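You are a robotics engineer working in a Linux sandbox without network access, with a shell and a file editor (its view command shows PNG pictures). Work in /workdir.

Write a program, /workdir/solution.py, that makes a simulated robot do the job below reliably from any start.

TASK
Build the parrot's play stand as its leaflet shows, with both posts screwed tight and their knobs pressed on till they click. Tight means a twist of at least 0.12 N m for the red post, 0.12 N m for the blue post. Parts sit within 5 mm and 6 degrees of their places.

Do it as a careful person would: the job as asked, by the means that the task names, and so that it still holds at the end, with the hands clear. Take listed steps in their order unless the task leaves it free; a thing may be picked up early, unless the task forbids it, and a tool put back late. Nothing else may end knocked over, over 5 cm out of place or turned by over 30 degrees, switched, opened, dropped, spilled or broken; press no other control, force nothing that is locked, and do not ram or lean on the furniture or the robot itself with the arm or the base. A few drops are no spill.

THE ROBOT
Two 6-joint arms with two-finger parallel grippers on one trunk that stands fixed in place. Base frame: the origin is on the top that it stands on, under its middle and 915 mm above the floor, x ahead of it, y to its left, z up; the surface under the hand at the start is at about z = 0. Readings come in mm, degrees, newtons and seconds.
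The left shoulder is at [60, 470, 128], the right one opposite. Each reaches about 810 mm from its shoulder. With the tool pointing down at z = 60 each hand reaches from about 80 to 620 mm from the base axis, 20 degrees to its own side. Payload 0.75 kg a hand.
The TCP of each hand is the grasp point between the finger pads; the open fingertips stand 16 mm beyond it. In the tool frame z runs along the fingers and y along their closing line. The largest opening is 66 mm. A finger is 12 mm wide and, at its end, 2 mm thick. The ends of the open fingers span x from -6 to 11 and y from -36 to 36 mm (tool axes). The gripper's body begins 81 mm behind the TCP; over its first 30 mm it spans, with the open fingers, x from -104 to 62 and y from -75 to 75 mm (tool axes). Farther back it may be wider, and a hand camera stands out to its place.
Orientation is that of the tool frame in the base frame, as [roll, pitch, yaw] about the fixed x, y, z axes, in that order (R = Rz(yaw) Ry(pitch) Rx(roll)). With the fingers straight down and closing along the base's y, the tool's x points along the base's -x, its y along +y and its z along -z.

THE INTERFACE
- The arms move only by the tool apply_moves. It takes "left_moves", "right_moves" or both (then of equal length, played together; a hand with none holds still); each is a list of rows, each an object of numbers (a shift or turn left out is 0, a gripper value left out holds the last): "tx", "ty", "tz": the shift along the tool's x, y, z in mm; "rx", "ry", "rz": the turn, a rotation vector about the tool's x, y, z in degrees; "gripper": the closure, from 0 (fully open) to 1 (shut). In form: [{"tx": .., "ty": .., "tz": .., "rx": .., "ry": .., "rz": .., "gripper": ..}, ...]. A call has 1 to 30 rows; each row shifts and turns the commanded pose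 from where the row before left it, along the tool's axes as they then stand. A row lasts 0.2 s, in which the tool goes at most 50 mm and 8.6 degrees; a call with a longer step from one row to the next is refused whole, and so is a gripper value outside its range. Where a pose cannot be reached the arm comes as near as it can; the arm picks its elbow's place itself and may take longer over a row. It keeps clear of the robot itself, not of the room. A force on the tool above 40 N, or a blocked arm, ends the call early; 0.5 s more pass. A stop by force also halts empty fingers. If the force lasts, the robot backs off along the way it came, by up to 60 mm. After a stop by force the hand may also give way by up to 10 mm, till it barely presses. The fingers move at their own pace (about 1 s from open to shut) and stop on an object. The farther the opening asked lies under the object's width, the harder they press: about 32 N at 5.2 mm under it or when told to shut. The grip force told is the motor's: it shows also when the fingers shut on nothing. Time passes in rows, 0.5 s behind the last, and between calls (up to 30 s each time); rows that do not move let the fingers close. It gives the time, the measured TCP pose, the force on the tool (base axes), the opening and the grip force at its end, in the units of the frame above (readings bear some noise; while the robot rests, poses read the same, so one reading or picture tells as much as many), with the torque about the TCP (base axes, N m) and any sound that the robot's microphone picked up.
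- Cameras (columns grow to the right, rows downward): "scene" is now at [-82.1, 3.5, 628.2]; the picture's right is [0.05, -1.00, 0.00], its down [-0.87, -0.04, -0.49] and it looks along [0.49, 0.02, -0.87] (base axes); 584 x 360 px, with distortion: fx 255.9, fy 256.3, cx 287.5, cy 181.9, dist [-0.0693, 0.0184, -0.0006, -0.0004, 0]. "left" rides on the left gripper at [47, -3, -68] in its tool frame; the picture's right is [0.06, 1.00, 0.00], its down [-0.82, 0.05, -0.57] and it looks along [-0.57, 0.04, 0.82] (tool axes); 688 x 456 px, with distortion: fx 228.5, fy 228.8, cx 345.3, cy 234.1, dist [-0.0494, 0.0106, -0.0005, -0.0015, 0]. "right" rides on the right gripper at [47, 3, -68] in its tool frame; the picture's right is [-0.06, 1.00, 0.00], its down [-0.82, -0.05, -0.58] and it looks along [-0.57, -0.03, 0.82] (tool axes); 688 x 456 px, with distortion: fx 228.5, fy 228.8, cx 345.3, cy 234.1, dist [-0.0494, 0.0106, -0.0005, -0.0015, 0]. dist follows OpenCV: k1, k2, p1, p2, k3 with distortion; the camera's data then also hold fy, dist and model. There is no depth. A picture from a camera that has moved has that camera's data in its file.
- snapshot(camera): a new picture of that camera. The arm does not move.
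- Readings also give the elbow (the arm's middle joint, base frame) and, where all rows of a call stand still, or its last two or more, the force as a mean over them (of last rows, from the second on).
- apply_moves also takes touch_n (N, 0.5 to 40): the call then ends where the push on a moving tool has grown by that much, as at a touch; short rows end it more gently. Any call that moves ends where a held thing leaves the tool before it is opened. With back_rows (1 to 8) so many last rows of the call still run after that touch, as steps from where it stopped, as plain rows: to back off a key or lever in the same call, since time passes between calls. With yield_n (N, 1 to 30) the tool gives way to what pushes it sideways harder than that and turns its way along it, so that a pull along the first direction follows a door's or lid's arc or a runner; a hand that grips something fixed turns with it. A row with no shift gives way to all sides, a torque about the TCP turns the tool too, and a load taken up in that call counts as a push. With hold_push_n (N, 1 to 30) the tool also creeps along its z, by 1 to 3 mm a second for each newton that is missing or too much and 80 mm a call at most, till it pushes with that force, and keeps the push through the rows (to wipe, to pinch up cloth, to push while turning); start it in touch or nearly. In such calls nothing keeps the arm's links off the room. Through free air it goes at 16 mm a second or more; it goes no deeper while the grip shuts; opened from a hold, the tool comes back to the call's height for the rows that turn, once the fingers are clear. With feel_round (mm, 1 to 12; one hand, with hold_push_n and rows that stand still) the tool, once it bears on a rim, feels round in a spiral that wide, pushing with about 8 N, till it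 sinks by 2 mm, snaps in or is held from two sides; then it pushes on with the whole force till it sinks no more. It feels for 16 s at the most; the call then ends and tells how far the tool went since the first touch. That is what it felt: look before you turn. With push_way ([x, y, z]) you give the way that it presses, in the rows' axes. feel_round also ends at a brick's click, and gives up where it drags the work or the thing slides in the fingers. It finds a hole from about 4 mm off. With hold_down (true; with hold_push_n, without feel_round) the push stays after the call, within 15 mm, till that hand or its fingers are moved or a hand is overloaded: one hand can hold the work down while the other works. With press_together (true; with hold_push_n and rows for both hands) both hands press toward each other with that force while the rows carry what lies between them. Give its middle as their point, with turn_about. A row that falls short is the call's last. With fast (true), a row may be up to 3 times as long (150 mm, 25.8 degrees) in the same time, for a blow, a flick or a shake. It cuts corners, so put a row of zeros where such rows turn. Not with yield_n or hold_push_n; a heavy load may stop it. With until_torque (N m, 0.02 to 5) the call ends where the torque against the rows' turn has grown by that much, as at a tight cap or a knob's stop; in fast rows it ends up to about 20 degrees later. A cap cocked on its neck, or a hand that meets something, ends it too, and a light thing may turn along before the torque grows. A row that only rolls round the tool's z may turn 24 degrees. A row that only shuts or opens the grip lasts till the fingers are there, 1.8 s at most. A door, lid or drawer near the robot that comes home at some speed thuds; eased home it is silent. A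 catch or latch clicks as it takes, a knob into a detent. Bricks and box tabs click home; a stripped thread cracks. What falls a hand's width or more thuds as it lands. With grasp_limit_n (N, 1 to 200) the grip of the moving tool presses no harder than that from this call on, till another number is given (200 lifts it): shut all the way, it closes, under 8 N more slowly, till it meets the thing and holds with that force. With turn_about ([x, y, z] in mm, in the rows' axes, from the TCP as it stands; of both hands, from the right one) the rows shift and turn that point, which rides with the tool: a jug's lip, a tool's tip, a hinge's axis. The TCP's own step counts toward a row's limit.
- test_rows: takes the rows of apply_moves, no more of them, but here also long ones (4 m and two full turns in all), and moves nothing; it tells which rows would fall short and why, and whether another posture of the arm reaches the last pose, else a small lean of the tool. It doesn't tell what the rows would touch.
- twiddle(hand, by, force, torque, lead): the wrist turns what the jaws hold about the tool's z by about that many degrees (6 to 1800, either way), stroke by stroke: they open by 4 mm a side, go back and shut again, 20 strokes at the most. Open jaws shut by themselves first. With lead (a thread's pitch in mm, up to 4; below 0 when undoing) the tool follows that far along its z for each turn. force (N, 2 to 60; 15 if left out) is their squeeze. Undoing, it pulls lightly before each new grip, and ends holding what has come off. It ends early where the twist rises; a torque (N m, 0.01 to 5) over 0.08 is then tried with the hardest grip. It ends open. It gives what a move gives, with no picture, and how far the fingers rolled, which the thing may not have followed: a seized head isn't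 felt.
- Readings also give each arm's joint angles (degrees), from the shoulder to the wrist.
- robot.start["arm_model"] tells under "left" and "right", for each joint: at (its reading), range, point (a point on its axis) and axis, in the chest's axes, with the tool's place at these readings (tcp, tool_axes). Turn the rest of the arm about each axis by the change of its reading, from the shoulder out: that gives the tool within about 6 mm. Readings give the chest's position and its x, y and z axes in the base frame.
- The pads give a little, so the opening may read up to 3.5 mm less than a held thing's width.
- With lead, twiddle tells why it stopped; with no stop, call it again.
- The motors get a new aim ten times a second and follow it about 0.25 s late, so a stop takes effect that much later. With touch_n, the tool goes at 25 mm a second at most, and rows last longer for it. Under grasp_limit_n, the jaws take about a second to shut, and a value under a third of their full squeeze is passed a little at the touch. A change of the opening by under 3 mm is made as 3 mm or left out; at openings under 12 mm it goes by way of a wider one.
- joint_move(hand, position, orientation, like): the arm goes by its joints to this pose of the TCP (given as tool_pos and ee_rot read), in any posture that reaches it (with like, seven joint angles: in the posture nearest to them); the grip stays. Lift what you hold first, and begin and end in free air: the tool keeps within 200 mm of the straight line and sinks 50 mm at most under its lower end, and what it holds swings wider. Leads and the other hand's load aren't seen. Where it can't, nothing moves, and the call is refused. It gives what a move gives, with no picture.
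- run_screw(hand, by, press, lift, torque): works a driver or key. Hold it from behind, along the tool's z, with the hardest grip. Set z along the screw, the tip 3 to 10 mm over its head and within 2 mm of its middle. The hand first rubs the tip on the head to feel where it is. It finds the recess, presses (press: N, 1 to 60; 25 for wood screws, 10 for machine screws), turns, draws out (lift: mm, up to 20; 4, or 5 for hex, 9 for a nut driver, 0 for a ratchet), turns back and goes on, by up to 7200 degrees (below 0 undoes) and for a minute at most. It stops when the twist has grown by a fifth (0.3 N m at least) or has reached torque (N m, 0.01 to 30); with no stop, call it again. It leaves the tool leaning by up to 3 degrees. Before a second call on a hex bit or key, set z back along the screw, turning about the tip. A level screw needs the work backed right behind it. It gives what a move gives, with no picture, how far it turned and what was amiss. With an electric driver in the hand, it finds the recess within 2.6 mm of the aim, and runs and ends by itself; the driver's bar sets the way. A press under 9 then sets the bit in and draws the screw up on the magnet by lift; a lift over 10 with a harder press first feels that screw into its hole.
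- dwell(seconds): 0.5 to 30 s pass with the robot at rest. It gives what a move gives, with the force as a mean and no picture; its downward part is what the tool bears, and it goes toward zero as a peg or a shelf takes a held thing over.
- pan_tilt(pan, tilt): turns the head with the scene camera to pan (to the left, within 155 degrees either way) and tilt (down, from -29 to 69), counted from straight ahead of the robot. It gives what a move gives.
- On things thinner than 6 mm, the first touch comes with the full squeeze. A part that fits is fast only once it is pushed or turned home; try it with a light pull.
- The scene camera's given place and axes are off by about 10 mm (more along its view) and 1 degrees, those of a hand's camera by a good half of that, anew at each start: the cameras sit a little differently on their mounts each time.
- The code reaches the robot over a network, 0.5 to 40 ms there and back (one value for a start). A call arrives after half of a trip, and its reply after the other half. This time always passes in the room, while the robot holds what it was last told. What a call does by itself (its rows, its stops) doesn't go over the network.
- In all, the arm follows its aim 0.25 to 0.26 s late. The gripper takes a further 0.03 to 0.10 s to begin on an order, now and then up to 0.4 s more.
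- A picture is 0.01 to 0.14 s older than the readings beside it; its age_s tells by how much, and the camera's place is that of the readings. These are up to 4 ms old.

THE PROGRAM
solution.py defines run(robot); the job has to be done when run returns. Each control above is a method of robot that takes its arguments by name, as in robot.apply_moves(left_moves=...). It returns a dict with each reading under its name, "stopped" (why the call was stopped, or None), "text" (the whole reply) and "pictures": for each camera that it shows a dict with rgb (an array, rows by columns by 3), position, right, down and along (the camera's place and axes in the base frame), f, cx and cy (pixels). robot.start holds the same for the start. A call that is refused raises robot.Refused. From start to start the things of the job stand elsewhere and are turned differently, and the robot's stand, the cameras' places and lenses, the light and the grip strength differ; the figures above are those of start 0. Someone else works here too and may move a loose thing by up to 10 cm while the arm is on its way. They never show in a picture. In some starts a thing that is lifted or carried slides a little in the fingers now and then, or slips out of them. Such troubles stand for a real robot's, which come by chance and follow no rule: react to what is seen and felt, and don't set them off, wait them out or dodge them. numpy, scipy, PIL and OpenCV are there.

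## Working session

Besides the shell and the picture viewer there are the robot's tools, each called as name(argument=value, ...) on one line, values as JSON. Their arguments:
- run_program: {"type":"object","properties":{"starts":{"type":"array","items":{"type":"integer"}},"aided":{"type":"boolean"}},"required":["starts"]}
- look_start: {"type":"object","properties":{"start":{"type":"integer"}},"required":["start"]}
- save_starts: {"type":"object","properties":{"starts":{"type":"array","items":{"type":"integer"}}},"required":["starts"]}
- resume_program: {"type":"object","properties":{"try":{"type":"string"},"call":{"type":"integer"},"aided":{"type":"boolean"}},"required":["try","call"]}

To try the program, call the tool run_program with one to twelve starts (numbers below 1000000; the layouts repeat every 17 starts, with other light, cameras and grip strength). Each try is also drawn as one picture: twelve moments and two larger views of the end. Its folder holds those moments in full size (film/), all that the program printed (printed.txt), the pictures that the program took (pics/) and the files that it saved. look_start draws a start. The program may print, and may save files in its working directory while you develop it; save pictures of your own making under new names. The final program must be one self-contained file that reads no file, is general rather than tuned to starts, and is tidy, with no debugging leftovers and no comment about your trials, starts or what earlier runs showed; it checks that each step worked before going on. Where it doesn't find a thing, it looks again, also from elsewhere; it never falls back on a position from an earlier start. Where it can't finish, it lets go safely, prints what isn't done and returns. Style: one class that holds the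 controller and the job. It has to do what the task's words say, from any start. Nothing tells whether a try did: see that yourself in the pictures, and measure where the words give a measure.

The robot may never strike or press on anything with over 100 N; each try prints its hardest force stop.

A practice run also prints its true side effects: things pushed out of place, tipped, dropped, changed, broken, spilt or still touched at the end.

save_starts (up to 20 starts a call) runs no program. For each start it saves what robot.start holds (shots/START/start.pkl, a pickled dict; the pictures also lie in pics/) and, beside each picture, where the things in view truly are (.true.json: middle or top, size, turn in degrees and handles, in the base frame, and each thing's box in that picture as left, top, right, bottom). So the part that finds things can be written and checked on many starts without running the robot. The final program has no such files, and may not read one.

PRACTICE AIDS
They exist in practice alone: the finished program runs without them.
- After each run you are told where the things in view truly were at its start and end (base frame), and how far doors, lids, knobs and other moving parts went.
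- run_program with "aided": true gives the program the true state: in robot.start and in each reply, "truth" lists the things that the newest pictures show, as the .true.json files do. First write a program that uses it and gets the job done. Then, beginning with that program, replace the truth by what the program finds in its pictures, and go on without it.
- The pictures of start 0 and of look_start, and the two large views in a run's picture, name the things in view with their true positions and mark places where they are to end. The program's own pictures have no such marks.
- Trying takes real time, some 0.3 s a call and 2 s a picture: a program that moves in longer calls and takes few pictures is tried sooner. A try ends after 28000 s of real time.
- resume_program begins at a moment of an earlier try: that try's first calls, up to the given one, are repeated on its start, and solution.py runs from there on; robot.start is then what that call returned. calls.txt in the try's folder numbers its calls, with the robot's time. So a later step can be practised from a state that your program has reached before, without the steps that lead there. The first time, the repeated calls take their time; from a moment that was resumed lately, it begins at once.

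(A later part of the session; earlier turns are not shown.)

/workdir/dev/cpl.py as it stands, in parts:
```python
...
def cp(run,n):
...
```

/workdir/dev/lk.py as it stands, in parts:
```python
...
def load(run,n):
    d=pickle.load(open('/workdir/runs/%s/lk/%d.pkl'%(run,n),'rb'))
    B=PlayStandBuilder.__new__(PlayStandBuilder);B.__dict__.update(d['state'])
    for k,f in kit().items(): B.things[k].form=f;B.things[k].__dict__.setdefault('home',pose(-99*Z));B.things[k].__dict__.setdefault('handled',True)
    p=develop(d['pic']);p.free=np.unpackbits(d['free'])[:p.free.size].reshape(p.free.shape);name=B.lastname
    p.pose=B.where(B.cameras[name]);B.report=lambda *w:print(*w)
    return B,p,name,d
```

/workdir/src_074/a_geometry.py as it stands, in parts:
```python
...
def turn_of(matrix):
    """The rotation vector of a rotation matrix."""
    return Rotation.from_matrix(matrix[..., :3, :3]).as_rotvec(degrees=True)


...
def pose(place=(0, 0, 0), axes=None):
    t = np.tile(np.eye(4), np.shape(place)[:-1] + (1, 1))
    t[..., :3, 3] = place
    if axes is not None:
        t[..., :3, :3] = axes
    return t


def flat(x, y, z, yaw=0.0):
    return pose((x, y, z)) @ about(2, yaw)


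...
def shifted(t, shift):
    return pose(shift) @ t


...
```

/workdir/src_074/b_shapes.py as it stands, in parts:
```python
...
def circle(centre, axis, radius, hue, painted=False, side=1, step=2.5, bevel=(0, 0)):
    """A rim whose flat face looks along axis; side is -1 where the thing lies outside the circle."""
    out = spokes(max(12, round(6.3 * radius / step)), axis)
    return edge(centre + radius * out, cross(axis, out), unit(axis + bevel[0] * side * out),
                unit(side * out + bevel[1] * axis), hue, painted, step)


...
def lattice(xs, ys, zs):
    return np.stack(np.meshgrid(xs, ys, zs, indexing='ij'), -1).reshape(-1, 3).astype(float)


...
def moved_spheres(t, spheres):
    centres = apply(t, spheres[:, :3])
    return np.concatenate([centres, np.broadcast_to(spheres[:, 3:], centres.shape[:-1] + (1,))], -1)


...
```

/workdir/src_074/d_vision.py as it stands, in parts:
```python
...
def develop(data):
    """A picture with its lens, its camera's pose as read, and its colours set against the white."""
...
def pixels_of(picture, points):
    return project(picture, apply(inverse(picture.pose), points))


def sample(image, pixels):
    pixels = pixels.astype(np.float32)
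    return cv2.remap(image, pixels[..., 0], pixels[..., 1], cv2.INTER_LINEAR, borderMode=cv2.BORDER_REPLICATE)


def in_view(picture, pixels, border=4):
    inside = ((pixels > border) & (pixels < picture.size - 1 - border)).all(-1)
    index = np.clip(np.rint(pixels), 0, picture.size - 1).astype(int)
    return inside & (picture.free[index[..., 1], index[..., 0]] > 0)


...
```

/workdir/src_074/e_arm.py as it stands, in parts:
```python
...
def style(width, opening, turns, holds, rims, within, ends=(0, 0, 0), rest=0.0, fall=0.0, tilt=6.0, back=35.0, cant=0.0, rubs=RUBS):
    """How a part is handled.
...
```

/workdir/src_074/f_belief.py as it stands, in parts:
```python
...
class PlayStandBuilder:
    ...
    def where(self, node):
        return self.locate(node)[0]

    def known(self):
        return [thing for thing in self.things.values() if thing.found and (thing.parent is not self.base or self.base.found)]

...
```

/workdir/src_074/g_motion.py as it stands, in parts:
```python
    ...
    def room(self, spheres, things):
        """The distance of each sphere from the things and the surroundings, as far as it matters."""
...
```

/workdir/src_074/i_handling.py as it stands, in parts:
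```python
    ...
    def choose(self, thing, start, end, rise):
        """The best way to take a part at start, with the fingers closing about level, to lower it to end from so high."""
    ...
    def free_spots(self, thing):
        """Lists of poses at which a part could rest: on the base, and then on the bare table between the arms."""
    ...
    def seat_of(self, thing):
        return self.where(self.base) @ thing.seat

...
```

View /workdir/runs/074_start148/film.png

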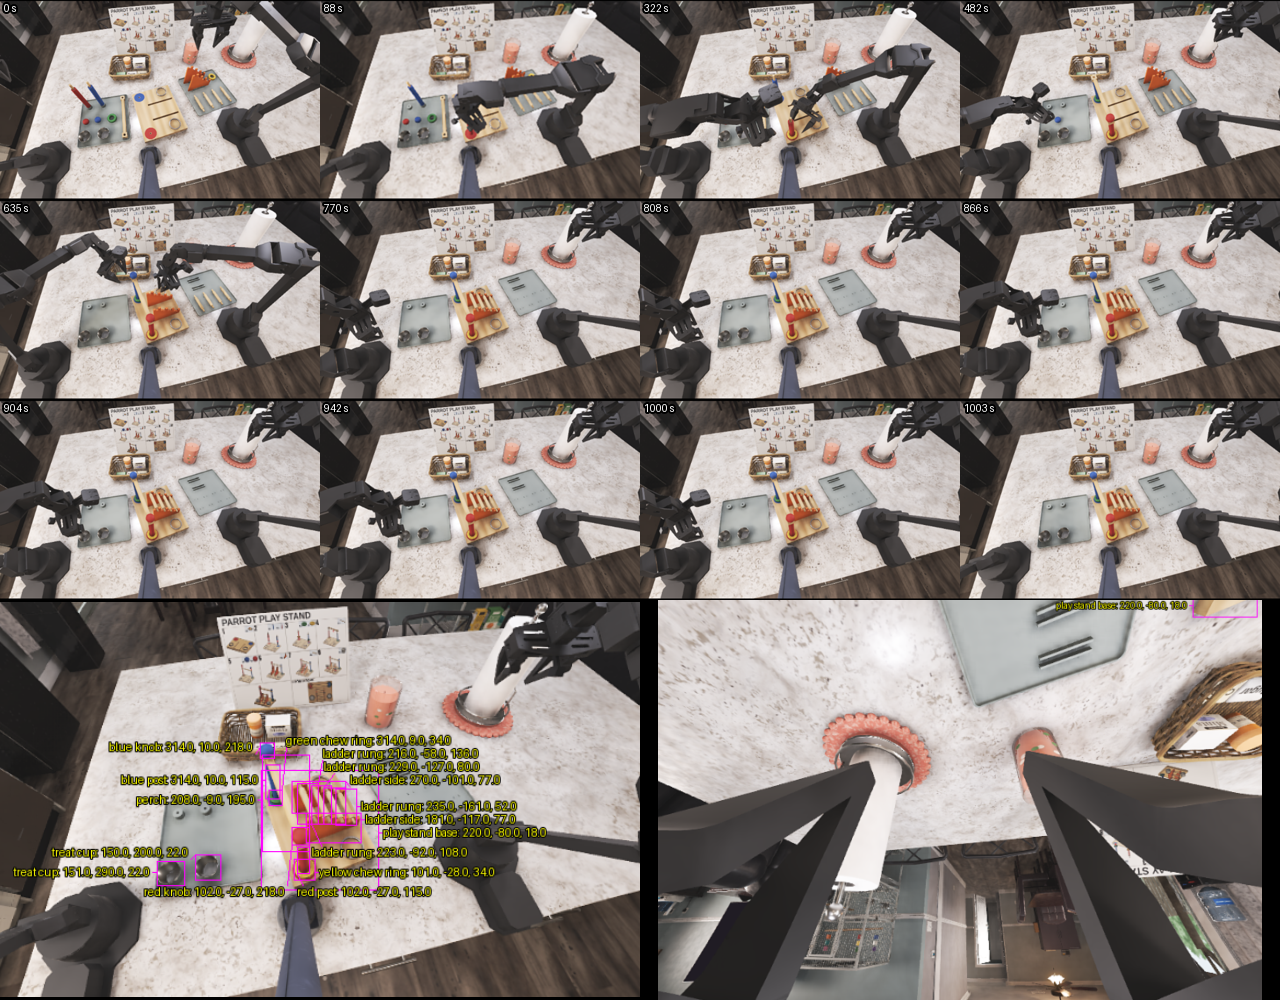

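```bash
cd /workdir && cat dev/cpl.py && cat dev/hooks.py | head -120 && ls runs/073_start131/cp | head -60 && grep -n -E "hand over|DONE|way cup" runs/073_start131/out.txt | tail -20; ls runs/074_start148/pics | tail -20
```

```text
from core import *
import hooks
def cp(run,n):
    d=pickle.load(open('/workdir/runs/%s/cp/%d.pkl'%(run,n),'rb'))
    B=PlayStandBuilder.__new__(PlayStandBuilder);B.__dict__.update(d['state'])
    for k,f in kit().items():
        t=B.things[k];t.form=f;t.style=STYLES.get(t.kind);t.seat=seats().get(k)
        if t.style: t.ends=t.style.ends
    for t in B.things.values(): t.__dict__.setdefault('home',pose(-99*Z));t.__dict__.setdefault('handled',False)
    B.report=lambda *w:print(*w)
    return B
def why(B,arm,tools,opening):
    q=B.joints_to(arm,tools);spare=leeway(q-arm.errors[:6]).min(-1)
    for k in range(len(tools)):
        if np.isnan(q[k]).any(): print(k,'nan');continue
        c=B.clearances(arm,q[k],opening,alone=True).min(-2)
        print(k,q[k,0].round(),q[k,-1].round(),'spare %.0f'%spare[k],'step %.0f'%np.abs(np.diff(q[k],axis=0)).max(),[round(float(g.min()),1) for g in np.split(c,[TIPS,FINGERS],-1)])
"""Dev wrapper: logs calls, saves overlays and checkpoints."""
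from core import *
import built,traceback
class Spy:
    def __init__(s,robot,B): s.r=robot;s.B=B;s.start=robot.start;s.Refused=robot.Refused;s.calls=0;s.seen={};s.last=robot.start;s.truth=robot.start.get('truth');s.robot0=s.truth or []
    def __getattr__(s,name):
        f=getattr(s.r,name)
        def g(**kw):
            if s.calls>=getattr(s.B,'limit',1e9): raise RuntimeError('call limit')
            s.calls+=1;r=f(**kw)
            if name=='snapshot': s.B.lastname=kw['camera'];s.B.lastdata=r['pictures'][kw['camera']]
            if r.get('truth'):
                s.truth=r['truth']
                held=[a.held.kind for a in s.B.arms.values() if a.held] if hasattr(s.B,'arms') else []
                for t in s.truth:
                    c=np.array(t['centre']);old=s.seen.setdefault(t['name'],[])
                    if not any(length(c-o)<4.5 for o in old):
                        if old and len(old)>=sum(u['name']==t['name'] for u in s.robot0) and not any(h in t['name'] for h in held): s.B.report('   TRUTH',t['name'],c,t['yaw'],t['tilt'])
                        old.append(c)
            if name not in('snapshot','test_rows'):
                s.last=r;extra=[l for l in r['text'].split('\n') if l and not l.startswith(('left_','right_','clock','chest','head','stops so far')) and 'joints allow' not in l]
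                if extra: s.B.report('   TEXT',name,' | '.join(extra))
            return r
        return g
class Dev(PlayStandBuilder):
    keep=True
    def __init__(s,robot,resume=None):
        s.out=open('out.txt','w');s.t0=time.time();s.n=0;s.moves=[];s.verbose=True
        os.makedirs('ov',exist_ok=True);os.makedirs('lk',exist_ok=True);os.makedirs('cp',exist_ok=True)
        if resume:
            d=pickle.load(open(resume,'rb'));s.__dict__.update(d['state']);s.robot=Spy(robot,s);s.robot.calls=d['calls'];s.reading=robot.start
            for n,f in kit().items():
                t=s.things[n];t.form=f;t.style=STYLES.get(t.kind);t.seat=seats().get(n)
                if t.style: t.ends=t.style.ends
            for t in s.things.values(): t.__dict__.setdefault('home',pose(-99*Z));t.__dict__.setdefault('handled',False)
        else: super().__init__(Spy(robot,s))
    def report(s,*w):
        if w[0]=='  slide': return
        print('%4d %5.0f'%(s.robot.calls,s.reading.get('clock',0)),*[round(x,2) if isinstance(x,float) else x for x in w],file=s.out,flush=True)
    def dump(s,path,picture):
        forms={t.name:t.form for t in s.things.values()}
        for t in s.things.values(): t.form=None
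        st={k:v for k,v in s.__dict__.items() if k not in('out','robot','t0','reading','moves','lastdata','limit','most_troubles')}
        pickle.dump(dict(state=st,pic=s.lastdata,free=np.packbits(picture.free),truth=s.robot.truth),open(path,'wb'))
        for t in s.things.values(): t.form=forms[t.name]
    def checkpoint(s,tag=''):
        st={k:v for k,v in s.__dict__.items() if k not in('out','robot','t0','reading','moves','lastdata','limit','most_troubles')}
        pickle.dump(dict(state=st,calls=s.robot.calls),open('cp/%d.pkl'%s.robot.calls,'wb'));s.report('CHECKPOINT',tag,'real %.0f'%(time.time()-s.t0))
        if tag=='trouble':
            s.most_troubles=getattr(s,'most_troubles',99)-1
            if s.most_troubles<=0: raise RuntimeError('trouble limit')
    def look(s,name,picture=None):
        cam=s.cameras[name];picture=picture or s.take_picture(name);p0=s.where(cam)
        if s.keep: s.dump('lk/%d.pkl'%s.robot.calls,picture)
        super().look(name,picture)
        if s.verbose: s.report('  look',name,gap(p0,s.where(cam)),' '.join('%s:%d/%d'%(t.name[0]+t.name.split()[-1][0],100*t.share,t.shown) for t in s.known() if t.shown>(5 if s.verbose==2 else 20) and (s.verbose==2 or t is s.base or t.parent or t.share<.4)))
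        cv2.imwrite('ov/%04d_%s.jpg'%(s.robot.calls,name),overlay(s,picture,name,1.5,label='%d %s'%(s.robot.calls,name)),[cv2.IMWRITE_JPEG_QUALITY,90])
        return picture
    def track(s,arm,postures,free=True,**o):
        q0=arm.q.copy();r=super().track(arm,postures,free,**o)
        s.moves.append((arm.hand,q0,[s.as_told(arm,q) for q in postures[-4:]],arm.q.copy(),free,r,len(postures),s.robot.calls))
        return r
    def errors(s):
        if not s.robot.truth: return
        TR=truth_poses(s.robot.truth);o=[]
        for t in s.known():
            c=[v for k,v in TR.items() if k==t.name or t.name[-1].isdigit() and k[:3]==t.name[:3]]
            if c: P=s.where(t);Q=min(c,key=lambda Q:length(Q[:3,3]-P[:3,3]));o.append('%s %s'%(t.name,(P[:3,3]-Q[:3,3]).round().astype(int)))
        s.report('ERR',' '.join(o))
    def guarded(s,f):
        try: f()
        except Exception: s.report(traceback.format_exc());print(traceback.format_exc()[-120:])
        pickle.dump(s.moves,open('moves.pkl','wb'));s.report('END real %.0f'%(time.time()-s.t0))
102.pkl
15.pkl
175.pkl
192.pkl
224.pkl
239.pkl
271.pkl
28.pkl
285.pkl
307.pkl
321.pkl
356.pkl
370.pkl
400.pkl
414.pkl
551.pkl
567.pkl
673.pkl
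687.pkl
697.pkl
710.pkl
720.pkl
733.pkl
743.pkl
758.pkl
772.pkl
813.pkl
823.pkl
86.pkl
864.pkl
874.pkl
102:  86   136 CHECKPOINT DONE red post real 214
185: 175   257 CHECKPOINT DONE blue post real 391
233: 224   316 CHECKPOINT DONE yellow ring real 500
281: 271   370 CHECKPOINT DONE green ring real 596
328: 307   409 CHECKPOINT DONE perch real 676
381: 356   468 CHECKPOINT DONE red knob real 777
427: 400   517 CHECKPOINT DONE blue knob real 854
581: 551   680 CHECKPOINT DONE side 1 real 1251
707: 673   814 CHECKPOINT DONE side 2 real 1599
736: 697   840 CHECKPOINT DONE rung 1 real 1638
765: 720   862 CHECKPOINT DONE rung 2 real 1674
794: 743   885 CHECKPOINT DONE rung 3 real 1708
829: 772   916 CHECKPOINT DONE rung 4 real 1752
833: 775   921 hand over 8.15 [52. 92.  0.] left
853: 794   948 way cup 1 4.86 right [ 2.5  0.  35. ]
883: 823   991 CHECKPOINT DONE cup 1 real 1856
887: 826   996 hand over 8.8 [52. 92.  0.] left
907: 845  1024 way cup 2 5.25 right [ 2.5  0.  35. ]
937: 874  1065 CHECKPOINT DONE cup 2 real 1962
724_scene.json
724_scene.png
726_scene.json
726_scene.png
728_right.json
728_right.png
731_left.json
731_left.png
732_scene.json
732_scene.png
734_scene.json
734_scene.png
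736_right.json
736_right.png
739_left.json
739_left.png
740_scene.json
740_scene.png
742_scene.json
742_scene.png
```

```bash
cd /workdir && cat src/g_motion.py && sed -n '/^def seats/,$p' src/e_arm.py
```

```text
    # ------------------------------------------------------------ room
    # Joint angles in plans are the true ones; as_told() turns them into readings.

    def posture(self, arm):
        return arm.q + arm.errors[:6] + arm.errors[6:] * burdens(arm.hand, arm.q)

    def as_told(self, arm, q):
        return q - arm.errors[:6] - arm.errors[6:] * burdens(arm.hand, q - arm.errors[:6])

    def footing(self, arm):
        return arm.tool.parent.place @ pose(-SHOULDERS[arm.hand])

    def joints_to(self, arm, tools, near=np.zeros(6)):
        return joints_for(arm.hand, inverse(self.footing(arm)) @ tools @ inverse(arm.tool.place), near)

    def arm_spheres(self, arm, q=None, opening=None):
        spheres = arm_spheres(arm.hand, self.posture(arm) if q is None else q, arm.opening if opening is None else opening)
        spheres[..., :3] = apply(self.footing(arm), spheres[..., :3])
        return spheres

    def room(self, spheres, things):
        """The distance of each sphere from the things and the surroundings, as far as it matters."""
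        least = np.minimum(spheres[..., 2] - spheres[..., 3], 35.0)
        scene = [(thing.form, self.where(thing)) for thing in things] + [(form, np.eye(4)) for form in SURROUNDINGS]
        scene += [(HOLDERS[thing.kind], thing.home) for thing in things if thing.kind in HOLDERS and thing.parent is self.base]
        for form, place in scene:
            points = apply(inverse(place), spheres[..., :3])
            near = (np.abs(points - form.middle) < form.half + spheres[..., 3:] + 35).all(-1)
            if near.any():
                distances = np.min([distance_to(solid, points[near]) for solid in form.solids], 0)
                least[near] = np.minimum(least[near], distances - spheres[near][:, 3])
        return least

    def clearances(self, arm, q, opening=None, alone=False):
        """How far each sphere of the arm keeps from everything else at these postures, its own foot and limbs included.

        Unless alone, what it holds counts as part of it, and the other arm as an obstacle.
        """
        spheres = self.arm_spheres(arm, q, opening)
        limbs = spheres[..., -LIMBS:, :]
        own = np.concatenate([limbs[..., :LIMBS // 2 + 2, :], limbs[..., :1, :] + FOOT], -2)
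        floors, is_limb = np.zeros(spheres.shape[-2]), np.arange(spheres.shape[-2]) >= spheres.shape[-2] - LIMBS
        floors[FINGERS:] = TRAY_RIM
        floors[:-LIMBS] += TALLEST_PART * self.surveying
        if arm.held and not alone:
            tools, count = self.footing(arm) @ links(arm.hand, q)[0], len(arm.held.form.beads)
            spheres = np.concatenate([spheres, moved_spheres(tools @ arm.held.place, arm.held.form.beads)], -2)
            floors, is_limb = np.r_[floors, np.full(count, TRAY_FLOOR)], np.pad(is_limb, (0, count))
        least = np.min([self.room(spheres, [thing for thing in self.known() if thing is not arm.held]),
                        spheres[..., 2] - spheres[..., 3] - floors, np.where(is_limb, np.inf, sphere_gaps(spheres, own) - 5)], 0)
        return least if alone else np.minimum(least, sphere_gaps(spheres, self.other_arms(arm.hand)) - 12)

    def rate(self, arm, tools, opening):
        """Costs and joint angles for a stack of ways, each a list of tool poses; the cost is infinite where one fails."""
        q = self.joints_to(arm, tools)
        spare = leeway(q - arm.errors[:6]).min(-1)
        fine = (spare > 0) & (np.abs(q[..., 4]).min(-1) > 10) & (np.abs(np.diff(q, axis=-2, prepend=q[..., :1, :])).max((-1, -2)) < 45)
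        costs = np.full(fine.shape, np.inf)
        if fine.any():
            clear = np.concatenate([self.clearances(arm, some, opening, alone=True).min(-2)
                                    for some in np.array_split(q[fine], fine.sum() // 100 + 1)])
            groups = np.stack([group.min(-1) for group in np.split(clear, [TIPS, FINGERS], -1)], -1)
            costs[fine] = np.where((groups > [-1.5, 0, 2]).all(-1), 0, np.inf) + (
                3 * (np.maximum(1 - groups / [4, 9, 28], 0) ** 2).sum(-1) + 3 * np.maximum(4.3 - groups[:, 2], 0)
                + np.maximum(12 - spare[fine], 0) / 8
                + np.maximum(np.abs(q[fine][:, 0, 3]) - 20, 0) / 60 + np.abs(q[fine][:, 0, 5]) / 400
                + np.maximum(30 - np.abs(q[fine][:, 0, 4]), 0) / 20 + np.maximum(58 - q[fine][..., 2].min(-1), 0) / 10)
        return costs, q

    def plan(self, arm, goal, margin=30.0, grace=0.0):
        """A chain of postures that leads the arm to the goal with room to spare, or None.

        The room has to grow toward the margin from each end on; for a way of grace, it need only not shrink.
        """
        start = self.posture(arm)
        ends = np.array([start, goal])
        at_ends = self.clearances(arm, ends)

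        def free(a, b):
            q = joint_way(a, b, int(np.abs((b - a) * LEVERS).sum() / 25) + 2)
            away = np.abs((q[:, None] - ends) * LEVERS).sum(-1, keepdims=True)
            needs = np.minimum(at_ends.min(-1, keepdims=True) + 0.1 * away, at_ends + 0.1 * np.maximum(away - grace, 0))
            return (self.clearances(arm, q) >= np.minimum(needs.min(1) - 0.5, margin)).all()

        if at_ends[1].min() < -6:
            return None
        if free(start, goal):
            return [start, goal]
        chance = np.random.default_rng(0)
        for boldness in (0.3, 0.6, 1.2):
            vias = []
            for end, other in (ends, ends[::-1]):
                tool = links(arm.hand, end)[0]
                raised = joints_for(arm.hand, np.array([shifted(tool, (Z - back * tool[:3, 2]) * rise / (1 + back))
                                                        for back in (0, 3) for rise in (30, 70, 120, 180)]), end)
                drawn = end + chance.normal(size=(24, 6)) * [15, 15, 25, 15, 40, 40] * boldness + [0, -35 * boldness, 0, 0, 0, 0]
                drawn += (other - end) * chance.uniform(0, 0.4, (24, 1))
                vias.append([end] + [via for via in np.vstack([raised, drawn])
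                                     if leeway(via - arm.errors[:6]) > 0 and abs(via[4]) > 20 and free(end, via)])
            chains = sorted(([start, a, b, goal] for a in vias[0] for b in vias[1]),
                            key=lambda chain: length(np.diff(chain, axis=0) * LEVERS).sum())
            for chain in chains[:40] + chains[40::6]:
                if free(chain[1], chain[2]):
                    return chain
        return None

    # ------------------------------------------------------------ moving

    def rows_to(self, arm, aims):
        """The rows that take the commanded pose through the aims."""
        rows = []
        for aim in aims:
            step = gap(arm.aim, aim)
            for part in between(arm.aim, aim, int(max(length(step[:3]) / 49, length(step[3:]) / 8.5)) + 1):
                step = gap(np.eye(4), inverse(arm.aim) @ part)
                rows.append(dict(zip(('tx', 'ty', 'tz', 'rx', 'ry', 'rz'), step.tolist()), gripper=arm.closure))
                arm.aim = part
        return rows

    def command(self, arm, aims, **options):
        """Moves the commanded pose through the aims, and tells what went amiss, if anything."""
        for first in range(0, len(aims), 24):
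            rows = self.rows_to(arm, aims[first:first + 24])
            for some in (rows[:30], rows[30:]):
                amiss = some and self.note(self.robot.apply_moves(**{arm.hand + '_moves': some}, **options))
                if amiss:
                    self.guess_aim(arm)
                    if arm.held:
                        self.allow_slip(arm, 3)
                        self.note(self.robot.dwell(seconds=1.0))
                    return amiss
        return None

    def guess_aim(self, arm):
        """After a stop, or a skill of the robot's own, the commanded pose is only roughly known."""
        arm.aim, arm.aim_known = links(arm.hand, self.ahead(arm, arm.q)[0])[0], False

    def reset_aim(self, arm):
        """Tells the arm outright to stay where it is, so that rows count from a known pose again."""
        self.guess_aim(arm)
        with suppress(self.robot.Refused):
            self.note(self.robot.joint_move(hand=arm.hand, position=arm.aim[:3, 3].tolist(),
                                            orientation=Rotation.from_matrix(arm.aim[:3, :3]).as_euler('xyz', degrees=True).tolist(),
                                            like=list(self.reading[arm.hand + '_joint angles'])))
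            arm.aim_known = True

    def ahead(self, arm, told, lead=np.zeros(6)):
        """The command that brings the joints to these angles, and the terms of which their trail is made up.

        lead is 1 or -1 for a joint that is moving, and 0 for one that is to stay.
        """
        load = burdens(arm.hand, told)
        terms = np.c_[load, lead, lead * np.abs(load)]
        return told + (arm.trail * terms).sum(1) + arm.bias, terms

    def track(self, arm, postures, free=True, **options):
        """Leads the arm through the postures; in free air, it learns from where it ends how its joints trail."""
        aims, before, lead = [], arm.q, np.zeros(6)
        for q in postures:
            told = self.as_told(arm, q)
            lead = np.clip(lead + (told - before) / 0.12, -1, 1)
            aim, terms = self.ahead(arm, told, lead)
            aims.append(aim)
            before = told
        stopped = self.command(arm, links(arm.hand, np.array(aims))[0], **options)
        arm.aim_known &= not free or abs(told[4]) < 15 or np.abs((told - arm.q) * LEVERS).max() < 25
        if free and arm.aim_known and abs(told[4]) > 15:
            linked = (arm.trail_covariance @ terms[..., None])[..., 0]
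            gains = linked / ((linked * terms).sum(1) + (0.18 + 0.6 * (1 - np.abs(lead))) ** 2)[:, None]
            short = np.clip(told - arm.q, -0.6, 0.6) + arm.bias
            arm.trail += gains * short[:, None]
            arm.bias = 0.55 * short
            arm.trail_covariance += (0.03 * TRAIL_SPREAD[:, None]) ** 2 * np.eye(3) - gains[:, :, None] * linked[:, None]
        return stopped

    def travel(self, arm, goal, insist=True):
        """Takes the arm to a posture by a clear way; if it insists, the other arm has to make room."""
        if not arm.aim_known:
            self.reset_aim(arm)
        chain = self.plan(arm, goal) or self.plan(arm, goal, 30.0, 150.0) or self.plan(arm, goal, 12.0, 150.0)
        if not chain and insist and self.park(self.other(arm), insist=False):
            return self.travel(arm, goal, insist=False)
        if not chain:
            raise Trouble(f'the {arm.hand} arm finds no clear way')
        dense = np.vstack([joint_way(a, b, 30) for a, b in zip(chain, chain[1:])])
        tools = links(arm.hand, dense)[0]
        steps = np.max([length(np.diff(tools[:, :3, 3], axis=0)) / 42, length(turn_of(inverse(tools[:-1]) @ tools[1:])) / 7.5,
                        np.abs(np.diff(dense, axis=0)).max(1) / 8], 0)
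        clock = np.r_[0, np.cumsum(steps + 1e-9)]
        count = int(clock[-1]) + 1
        times = np.interp(np.arange(1, count + 4), [0, 1, count + 0.01, count + 2], [0, min(0.5, clock[-1] / 3), max(clock[-1] - 0.7, clock[-1] * 2 / 3), clock[-1]])
        self.expect_free(self.track(arm, np.array([np.interp(times, clock, joint) for joint in dense.T]).T))

    def expect_free(self, stopped):
        if stopped:
            raise Trouble(stopped)

    def reaches(self, arm, tools):
        """Whether the arm can take these poses from its present posture."""
        q = self.joints_to(arm, tools, self.posture(arm))
        return leeway(q - arm.errors[:6]).min() > min(leeway(arm.q), -2.5) - 0.5

    def glide(self, arm, tool, pace=15.0, **options):
        """Moves the tool along a straight line, by pace a row."""
        here = self.where(arm.tool)
        step = gap(here, tool)
        tools = between(here, tool, int(max(length(step[:3]), 4 * length(step[3:])) / pace) + 1)
        if not self.reaches(arm, tools):
            raise Trouble(f'the {arm.hand} arm cannot reach')
        q = self.joints_to(arm, tools, self.posture(arm))
        self.expect_free(self.track(arm, np.vstack([q, q[-1]]), **options))

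    def creep(self, arm, change, **options):
        """Turns some joints a little; the others are told to stay where their friction holds them best."""
        self.expect_free(self.track(arm, self.posture(arm) + np.outer((0.5, 1, 1), change), **options))

    def wiggle(self, arm, change, ways):
        """Turns the commanded joints by change, and swings them to and fro along three ways."""
        times = np.linspace(0, 1, 17)[1:, None]
        swings = np.sqrt(np.abs(np.sin(np.pi * times))) * np.sin(2 * np.pi * (times * [2.5, 2.5, 1.6] + [0, 0.25, 0]))
        aims = joints_for(arm.hand, arm.aim, arm.q) + np.minimum(4 * times, 1) * change + swings @ ways
        self.expect_free(self.command(arm, links(arm.hand, aims)[0]))

    def grip(self, arm, opening, **options):
        arm.closure = float(np.clip(1 - opening / OPEN, 0, 1))
        self.command(arm, [arm.aim], **options)

    def park(self, arm, insist=True):
        """Takes an arm out of the way, and tells whether it had to move."""
        rest = np.array([8 * np.sign(SHOULDERS[arm.hand][1]), -32, 100, 0, 92, 0])
        away = np.abs(self.posture(arm) - rest).max() > 5
        if away:
            self.travel(arm, rest, insist)
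        return away

    def take_post(self, arm, tools, costs, others):
        """Takes a hand to the cheapest of the poses that it can get to clear of other spheres; tells whether there was one."""
        if arm.closure:
            self.grip(arm, OPEN)
        more, q = self.rate(arm, tools[:, None], OPEN)
        costs = np.where(more < np.inf, costs + more + np.abs(q[:, 0, 5]) / 200, np.inf)
        roomy = (q[k, 0] for k in np.argsort(costs)[:120] if costs[k] < np.inf and self.clearances(arm, q[k]).min() > 16
                 and sphere_gaps(self.arm_spheres(arm, q[k]), others).min() > 35)
        for posture in islice(roomy, 6):
            if self.plan(arm, posture):
                self.travel(arm, posture)
                return True
        return False

    def view(self, arm, spot, distance=370.0):
        """Takes a picture of a spot on the table with a hand's camera from above, if the arm can."""
        eye, point = arm.camera.place[:3, 3], np.r_[spot, 0.0]
        tools = (pose(point) @ ANY_YAW[:, None] @ about(1, np.array([0, -15, -30.0])) @ DOWN
                 @ pose(-eye - distance * unit([-0.27, 0, 1]))).reshape(-1, 4, 4)
        if self.take_post(arm, tools, angle_between(apply(tools, eye[None])[:, 0] - point, Z) / 15, self.other_arms(arm.hand)):
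            return self.take_picture(arm.hand)
        return None

    def watch(self, arm, points, way):
        """Posts a hand's camera where it best adds to what the other hand sees of the points, out of that one's way."""
        def sharpness(cameras, spheres):
            sights = apply(inverse(cameras), points)
            seen = (np.abs(sights[..., :2]) < sights[..., 2:] * [1.2, 0.85]).all(-1) & np.array(
                [~behind_spheres(spheres, camera[:3, 3], points) for camera in cameras])
            ways = unit(points - cameras[:, None, :3, 3])[..., :2]
            return (np.eye(2) - 0.95 * ways[..., None] * ways[..., None, :]) * (seen / length(sights) ** 2)[..., None, None]

        worker, eye = self.other(arm), arm.camera.place[:3, 3]
        spheres = np.vstack([moved_spheres(self.where(thing), thing.form.beads) for thing in self.known() if thing is not self.base])
        spheres = spheres[sphere_gaps(spheres, np.c_[points, np.zeros(len(points))]) > 25]
        tools = (pose(points.mean(0)) @ ANY_YAW[:, None, None] @ about(1, np.array([-38, -25, -10.0]))[:, None] @ DOWN
                 @ pose(-eye - np.outer((130, 170, 230, 320), unit([-0.57, 0, 1])))).reshape(-1, 4, 4)
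        both = (sharpness(self.where(worker.camera)[None], spheres) + np.eye(2) / 900 ** 2
                + sharpness(tools @ arm.camera.place, np.vstack([spheres, self.arm_spheres(worker)])))
        swept = self.arm_spheres(worker, self.joints_to(worker, way, self.posture(worker))).reshape(-1, 4)
        return self.take_post(arm, tools, np.linalg.eigvalsh(both).min((1, 2)) ** -0.5 / 25, swept[~np.isnan(swept[:, 0])])
def seats():
    """Where each part belongs, in the frame of the base and in the order of the leaflet."""
    foot, shoulder = BASE_TOP - SLOT_DEPTH, BASE_TOP - STUD + SHOULDER
    return {'red post': flat(-POST_X, POST_Y, BASE_TOP - STUD), 'blue post': flat(POST_X, POST_Y, BASE_TOP - STUD),
            'yellow ring': flat(-POST_X, POST_Y, BASE_TOP), 'green ring': flat(POST_X, POST_Y, BASE_TOP),
            'perch': flat(0, POST_Y, shoulder),
            'red knob': flat(-POST_X, POST_Y, shoulder + 18), 'blue knob': flat(POST_X, POST_Y, shoulder + 18),
            'side 1': flat(-SLOT_X, SLOT_Y, foot), 'side 2': flat(SLOT_X, SLOT_Y, foot),
            **{f'rung {k + 1}': flat(0, SLOT_Y + middle, foot + top - NOTCH_DEPTH + PEG) for k, (middle, top) in enumerate(STAIRS)},
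            'cup 1': flat(-CUP_X, CUP_Y, BASE_TOP), 'cup 2': flat(CUP_X, CUP_Y, BASE_TOP)}


def hold_at(point, lean=0.0, yaw=0.0, depth=0.0, roll=0.0):
    """A tool pose whose pads close on the point, depth beyond the TCP; it leans with its camera's side down."""
    return pose(point) @ about(0, roll) @ about(2, yaw) @ about(1, -lean) @ DOWN @ pose((-2.5, 0, -depth))


RUBS = [(0, 1.2, 1.2, 1.2)] * 3


def style(width, opening, turns, holds, rims, within, ends=(0, 0, 0), rest=0.0, fall=0.0, tilt=6.0, back=35.0, cant=0.0, rubs=RUBS):
    """How a part is handled.

    holds are pairs of a tool pose and a cost, and turns are those that leave the part as it was.  On its way down to
    its seat the part has to pass rims at the given heights, with its ends (this point and the opposite one) aimed
    within so much.  It comes to rest at a height of rest, leaning by less than tilt, and may be left to fall the last
    bit.  A cant about its y makes one edge of its foot dip in first.
    """
    return Record(width=width, opening=opening, turns=turns, rims=rims, within=within, rest=rest, fall=fall, tilt=tilt,
                  back=back, cant=cant, rubs=rubs, rise=rims[0] + 15, ends=np.outer(BOTH, ends),
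                  holds=np.array([hold for hold, _ in holds]), costs=np.array([cost for _, cost in holds]))


ANY_YAW, EITHER_WAY = about(2, np.arange(0, 360, 15.0)), about(2, np.array([0.0, 180.0]))
STYLES = {
    'post': style(22, 50, ANY_YAW, [(hold_at(height * Z, lean, depth=depth), abs(height - 52) / 12 + abs(lean - 56) / 40 + depth / 4)
                                    for height in (52, 64, 76, 100) for lean in (56, 68, 80) for depth in (2, 9)],
                  [STUD], [0.35], rest=6.5),
    'ring': style(48, OPEN, ANY_YAW, [(hold_at(9.5 * Z, 52, depth=10), 0)], [POST_LENGTH - STUD, SHOULDER - STUD], [3, 0.6], fall=6),
    'perch': style(18, 26, EITHER_WAY, [(hold_at((x, 0, 9), lean, 0, 9, roll), (abs(x) / 28) ** 1.7 + abs(lean) / 50 + abs(roll) / 25)
                                        for x in range(-75, 76, 25) for lean in (0, -20, 20, 35, 48)
                                        for roll in np.arange(-88, 89, 11)],
                   [POST_LENGTH - SHOULDER], [0.6], POST_X * X),
    'knob': style(31, 52, ANY_YAW, [(hold_at(12.5 * Z, lean, depth=9), abs(lean - 20) / 30) for lean in (0, 20, 35, 50, 60)], [13], [0.5], rest=2),
    'side': style(8, 32, np.eye(4)[None], [(hold_at((0, y, z), lean, yaw), abs(y - 10) / 30 + abs(z - 72) / 40 + abs(lean) / 120)
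                                           for y, z in ((17, 72), (17, 85), (0, 65), (0, 72), (-15, 55)) for yaw in (-90, 90)
                                           for lean in (0, -15, 15, -30, 30, 45)], [SLOT_DEPTH], [0.7], 70 * Y, back=60, cant=10,
                  rubs=[(2.6, 0, 1.8, 0), (-0.3, 1.1, 0, 0.8), (-0.3, 1.2, 1.2, 1.2)]),
    'rung': style(15, 36, (EITHER_WAY[:, None] @ about(0, np.arange(-50, 51, 10.0))).reshape(-1, 4, 4),
                  [(hold_at((0, 0, 0), lean, depth=10), abs(lean) / 30) for lean in (0, -15, 15, 30)], [NOTCH_DEPTH + 2], [1.0], SLOT_X * X, tilt=180),
    'cup': style(55, OPEN, ANY_YAW, [(hold_at(33 * Z, lean, depth=2), abs(lean) / 30) for lean in (0, 15, 30, 45, 60)], [8.5], [1.0], tilt=3.5)}
SCREW_HOLD = pose((SHOULDER - 32) * Z) @ DOWN


def sideways(errors):
    """The worse of the sideways misses of two ends."""
    return length(errors[:4].reshape(2, 2)).max()


def trim(errors, rates, joints, level=False):
    """The small turn of some joints that best undoes the sideways misses of two ends, a tilt and a height."""
    weights = 1 / np.array([0.3, 0.3, 0.3, 0.3, 0.7, 0.7, 0.4 if level else 1.5])
    rates = rates * joints * weights[:, None]
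    return -np.linalg.solve(rates.T @ rates + 0.4 * np.eye(6), rates.T @ (errors * weights))
```

```bash
cd /workdir && sed -n '/def take_picture/,/def [a-z_]*(self/p' src/f_belief.py | head -40; sed -n '/    def put(/,/    def [a-z_]*(self/p' src/f_belief.py | head -30; grep -n "SURROUNDINGS" -A6 src/c_parts.py | head -30; cat runs/074_start148/pics/724_scene.json; grep -n "def picture_of\|def prepare\|^def " src/d_vision.py
```

```text
    def take_picture(self, name):
        """A picture with its camera's believed pose; that of a hand has its own fingers blanked out."""
        picture = develop(self.robot.snapshot(camera=name)['pictures'][name])
        if name in HANDS:
            arm = self.arms[name]
            if self.surveying and not arm.calibrated:
                arm.calibrated = self.calibrate(arm, picture)
            blank_fingers(picture, arm.camera.place, arm.opening)
        picture.pose = self.where(self.cameras[name])
        return picture

    def other_arms(self, name):
    def put(self, thing, place, spreads, parent=None):
        """Starts the belief about a thing afresh; place and spreads are in the frame of its new parent."""
        thing.parent, thing.place = parent, place
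        self.covariance[thing.at] = self.covariance[:, thing.at] = 0
        self.loosen(thing, spreads)

    def loosen(self, node, spreads):
{"position": [-85.5, -15.3, 640.2], "right": [-0.2019, -0.9794, 0.0], "down": [-0.8365, 0.1724, -0.5201], "along": [0.5094, -0.105, -0.8541], "f": 242.8, "cx": 287.5, "cy": 181.9, "fy": 243.1, "dist": [-0.0693, 0.0184, -0.0006, -0.0004, 0], "model": "radial", "age_s": 0.035}10:def ramp(value, middle, width):
14:def camera_pose(data):
18:def develop(data):
37:def paint_map(picture, hue):
49:def project(picture, points):
60:def pixels_of(picture, points):
64:def sample(image, pixels):
69:def in_view(picture, pixels, border=4):
75:def blank_fingers(picture, mount, opening):
86:def visible_marks(picture, scene, spheres):
115:def find_edges(picture, marks, reaches):
145:def top_view(picture, hue, xs, ys, height):
157:def likely_places(picture, form, lie, floor, low, high, cell=2.0):
```

```bash
cd /workdir && grep -n "SURROUNDINGS" src/*.py; sed -n '/^SURROUNDINGS/,+6p' src/*.py; cat > dev/t40.py <<'E'
from cpl import *
import json
from PIL import Image
B=cp('073_start131',772)
print('base',B.where(B.base)[:3,3],turn_of(B.where(B.base)))
B.base.place=flat(220,-80,B.base.place[2,3],10)
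for n,p in (('cup 1',(151,290)),('cup 2',(150,200))):
    t=B.things[n];print(n,t.place[:3,3]);t.place=pose((*p,t.place[2,3]))
d=json.load(open('runs/074_start148/pics/724_scene.json'));d['rgb']=np.array(Image.open('runs/074_start148/pics/724_scene.png').convert('RGB'))
pic=develop(d)
B.park=lambda *a,**k:None
B.look=lambda name:pic
t=B.things['cup 1']
for tt in (t,B.things['cup 2']):
  print(tt.name,'direct',B.choose(tt,B.where(tt),B.seat_of(tt),tt.style.rise).cost,B.seat_of(tt)[:3,3])
for spots in B.free_spots(t):
    print(len(spots))
    for s in spots:
        on=B.choose(t,s,B.seat_of(t),t.style.rise);w=B.choose(t,B.where(t),s,25)
        print(s[:3,3].round(),round(on.cost,1),on.cost<99 and on.arm.hand,round(w.cost,1),w.cost<99 and w.arm.hand)
E
cd dev && python3 -c "
import os;os.chdir('/workdir');import sys;sys.path.insert(0,'/workdir/dev');exec(open('dev/t40.py').read())"
```

```text
src/f_belief.py:11:SURROUNDINGS = [shape(solids=[solid]) for solid in (
src/g_motion.py:25:        scene = [(thing.form, self.where(thing)) for thing in things] + [(form, np.eye(4)) for form in SURROUNDINGS]
SURROUNDINGS = [shape(solids=[solid]) for solid in (
    box(475, 600, -200, 200, 0, 100), box(505, 600, -640, 460, 0, 150), box(600, 660, -640, 460, 0, 330),
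    box(410, 620, -800, -640, 0, 340), drum(50, 0, 70), box(-150, 18, -32, 32, 0, 120), box(-150, 0, -25, 25, 0, 220),
    box(-150, -25, -25, 25, 0, 560), box(-150, -10, -60, 60, 560, 700))]


def area_around(spot, reach=170.0):
base [222.44 -78.72   0.05] [0.09 0.02 8.41]
cup 1 [155.52 290.75   4.81]
cup 2 [152.98 200.83   4.63]
cup 1 direct inf [ 128.69 -151.85   26.05]
cup 2 direct inf [ 330.38 -116.28   26.05]
0
40
[52. 76.  0.] inf False 0.8 left
[52. 92.  0.] inf False 0.4 left
[ 52. 108.   0.] inf False 0.2 left
[ 52. 124.   0.] inf False 0.0 left
[ 52. 140.   0.] inf False 0.0 left
[228. 124.   0.] inf False 0.1 left
[ 52. 156.   0.] inf False 0.0 left
[228. 140.   0.] inf False 0.1 left
[ 52. 172.   0.] inf False 0.0 left
[420.  76.   0.] inf False 1.4 left
[ 52. 188.   0.] inf False 0.0 left
[ 68. 188.   0.] inf False 0.0 left
[420. -84.   0.] 1.3 right inf False
[420.  92.   0.] inf False 1.4 left
[244. 172.   0.] inf False 0.0 left
[260. 172.   0.] inf False 0.0 left
[ 52. 204.   0.] inf False 0.0 left
[ 68. 204.   0.] inf False 0.1 left
[ 420. -100.    0.] 1.4 right inf False
[420. 108.   0.] inf False 1.4 left
[  52. -212.    0.] 0.1 right inf False
[244. 188.   0.] inf False 0.0 left
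[260. 188.   0.] inf False 0.0 left
[ 420. -116.    0.] 1.4 right inf False
[ 52. 220.   0.] inf False 0.0 left
[ 68. 220.   0.] inf False 0.0 left
[420. 124.   0.] inf False 1.4 left
[  52. -228.    0.] 0.1 right inf False
[244. 204.   0.] inf False 0.0 left
[ 420. -132.    0.] 1.4 right inf False
[420. 140.   0.] inf False 1.5 left
[ 436. -132.    0.] 1.3 right inf False
[244. 220.   0.] inf False 0.0 left
[436. 140.   0.] inf False 1.5 left
[ 452. -132.    0.] 1.7 right inf False
[420. 156.   0.] inf False 1.6 left
[ 436. -148.    0.] 1.4 right inf False
[ 260. -228.    0.] 0.2 right inf False
[436. 156.   0.] inf False 1.5 left
[ 276. -228.    0.] 0.2 right inf False
```

```bash
cd /workdir && cat > dev/t41.py <<'E'
exec(open('/workdir/dev/t40.py').read().split("for spots in")[0])
from multiprocessing import Pool
xs, ys = np.arange(20.0, 520, 4), np.arange(-260.0, 260, 4)
picture=pic
pixels = pixels_of(picture, lattice(xs, ys, [0])).reshape(len(xs), len(ys), 2)
light, strength = [cv2.medianBlur(sample(image, pixels), 5) for image in (picture.light, picture.strength)]
bare = (light > np.percentile(light, 85) - 0.17) & (strength < 0.11) & in_view(picture, pixels)
top=sample(picture.rgb.astype(np.float32),pixels)
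S=6
img=cv2.resize(np.clip(top,0,255).astype(np.uint8),None,fx=S,fy=S,interpolation=cv2.INTER_LINEAR)
img2=img.copy();m=cv2.resize(bare.astype(np.uint8),None,fx=S,fy=S,interpolation=cv2.INTER_NEAREST)>0
img2[~m]=img2[~m]*0.4
def f(p):
    s=pose((*p,0))
    if B.room(moved_spheres(shifted(s,10*Z),t.form.beads),[o for o in B.known() if o is not t]).min()<0: return p,None,None
    on=B.choose(t,s,B.seat_of(t),t.style.rise);w=B.choose(t,B.where(t),s,25)
    return p,on.cost,w.cost
P=[(x,y) for x in xs[::4] for y in ys[::4] if abs(y)<180]
with Pool(4) as pool: R=pool.map(f,P)
for p,a,b in R:
    if a is None: continue
    c=(0,200,0) if a<99 and b<99 else (255,0,0) if a<99 else (0,0,255) if b<99 else (0,0,0)
    cv2.circle(img2,(int((p[1]-ys[0])/4*S+3),int((p[0]-xs[0])/4*S+3)),4,c,-1)
    if a<99 and b<99: print(np.array(p),round(a,1),round(b,1))
cv2.imwrite('dev/c.png',np.hstack([img[::-1,::-1],img2[::-1,::-1]])[...,::-1])
E
nproc; time PYTHONPATH=dev python3 dev/t41.py
```

```text
2Traceback (most recent call last):
  File "/workdir/dev/t41.py", line 1, in <module>
    exec(open('/workdir/dev/t40.py').read().split("for spots in")[0])
    ~~~~^^^^^^^^^^^^^^^^^^^^^^^^^^^^^^^^^^^^^^^^^^^^^^^^^^^^^^^^^^^^^
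  File "<string>", line 1, in <module>
  File "/workdir/dev/cpl.py", line 1, in <module>
    from core import *
  File "/workdir/dev/core.py", line 5, in <module>
    from built import *
  File "/workdir/dev/built.py", line 9, in <module>
    import cv2
ModuleNotFoundError: No module named 'cv2'

real	0m0.190s
user	0m0.077s
sys	0m0.025s
```

```bash
cd /workdir && time PYTHONPATH=dev:$PYTHONPATH python3 dev/t41.py
```

```text
base [222.44 -78.72   0.05] [0.09 0.02 8.41]
cup 1 [155.52 290.75   4.81]
cup 2 [152.98 200.83   4.63]
cup 1 direct inf [ 128.69 -151.85   26.05]
cup 2 direct inf [ 330.38 -116.28   26.05]
[ 20. 124.] 10.4 0.1
[ 68. 124.] 9.0 0.0
[ 84. 108.] 10.7 0.2
[356. 172.] 8.8 0.0
[372. 140.] 8.1 0.0
[388. -20.] 2.6 4.7
[388.  -4.] 3.0 3.3
[388.  12.] 3.7 1.8
[388.  28.] 4.9 1.6
[388.  44.] 8.4 0.6
[388. 156.] 6.6 0.2
[404. -68.] 0.6 11.1
[404. -52.] 0.7 6.9
[404. -36.] 1.2 8.0
[404. -20.] 1.9 6.5
[404.  -4.] 2.6 5.8
[404.  12.] 4.6 3.1
[404.  28.] 5.8 2.4
[420. -36.] 1.8 11.3
[420.  -4.] 2.0 3.0
[420.  12.] 2.7 2.3
[420.  28.] 4.6 1.6
real	0m35.026s
user	1m0.221s
sys	0m0.211s
```

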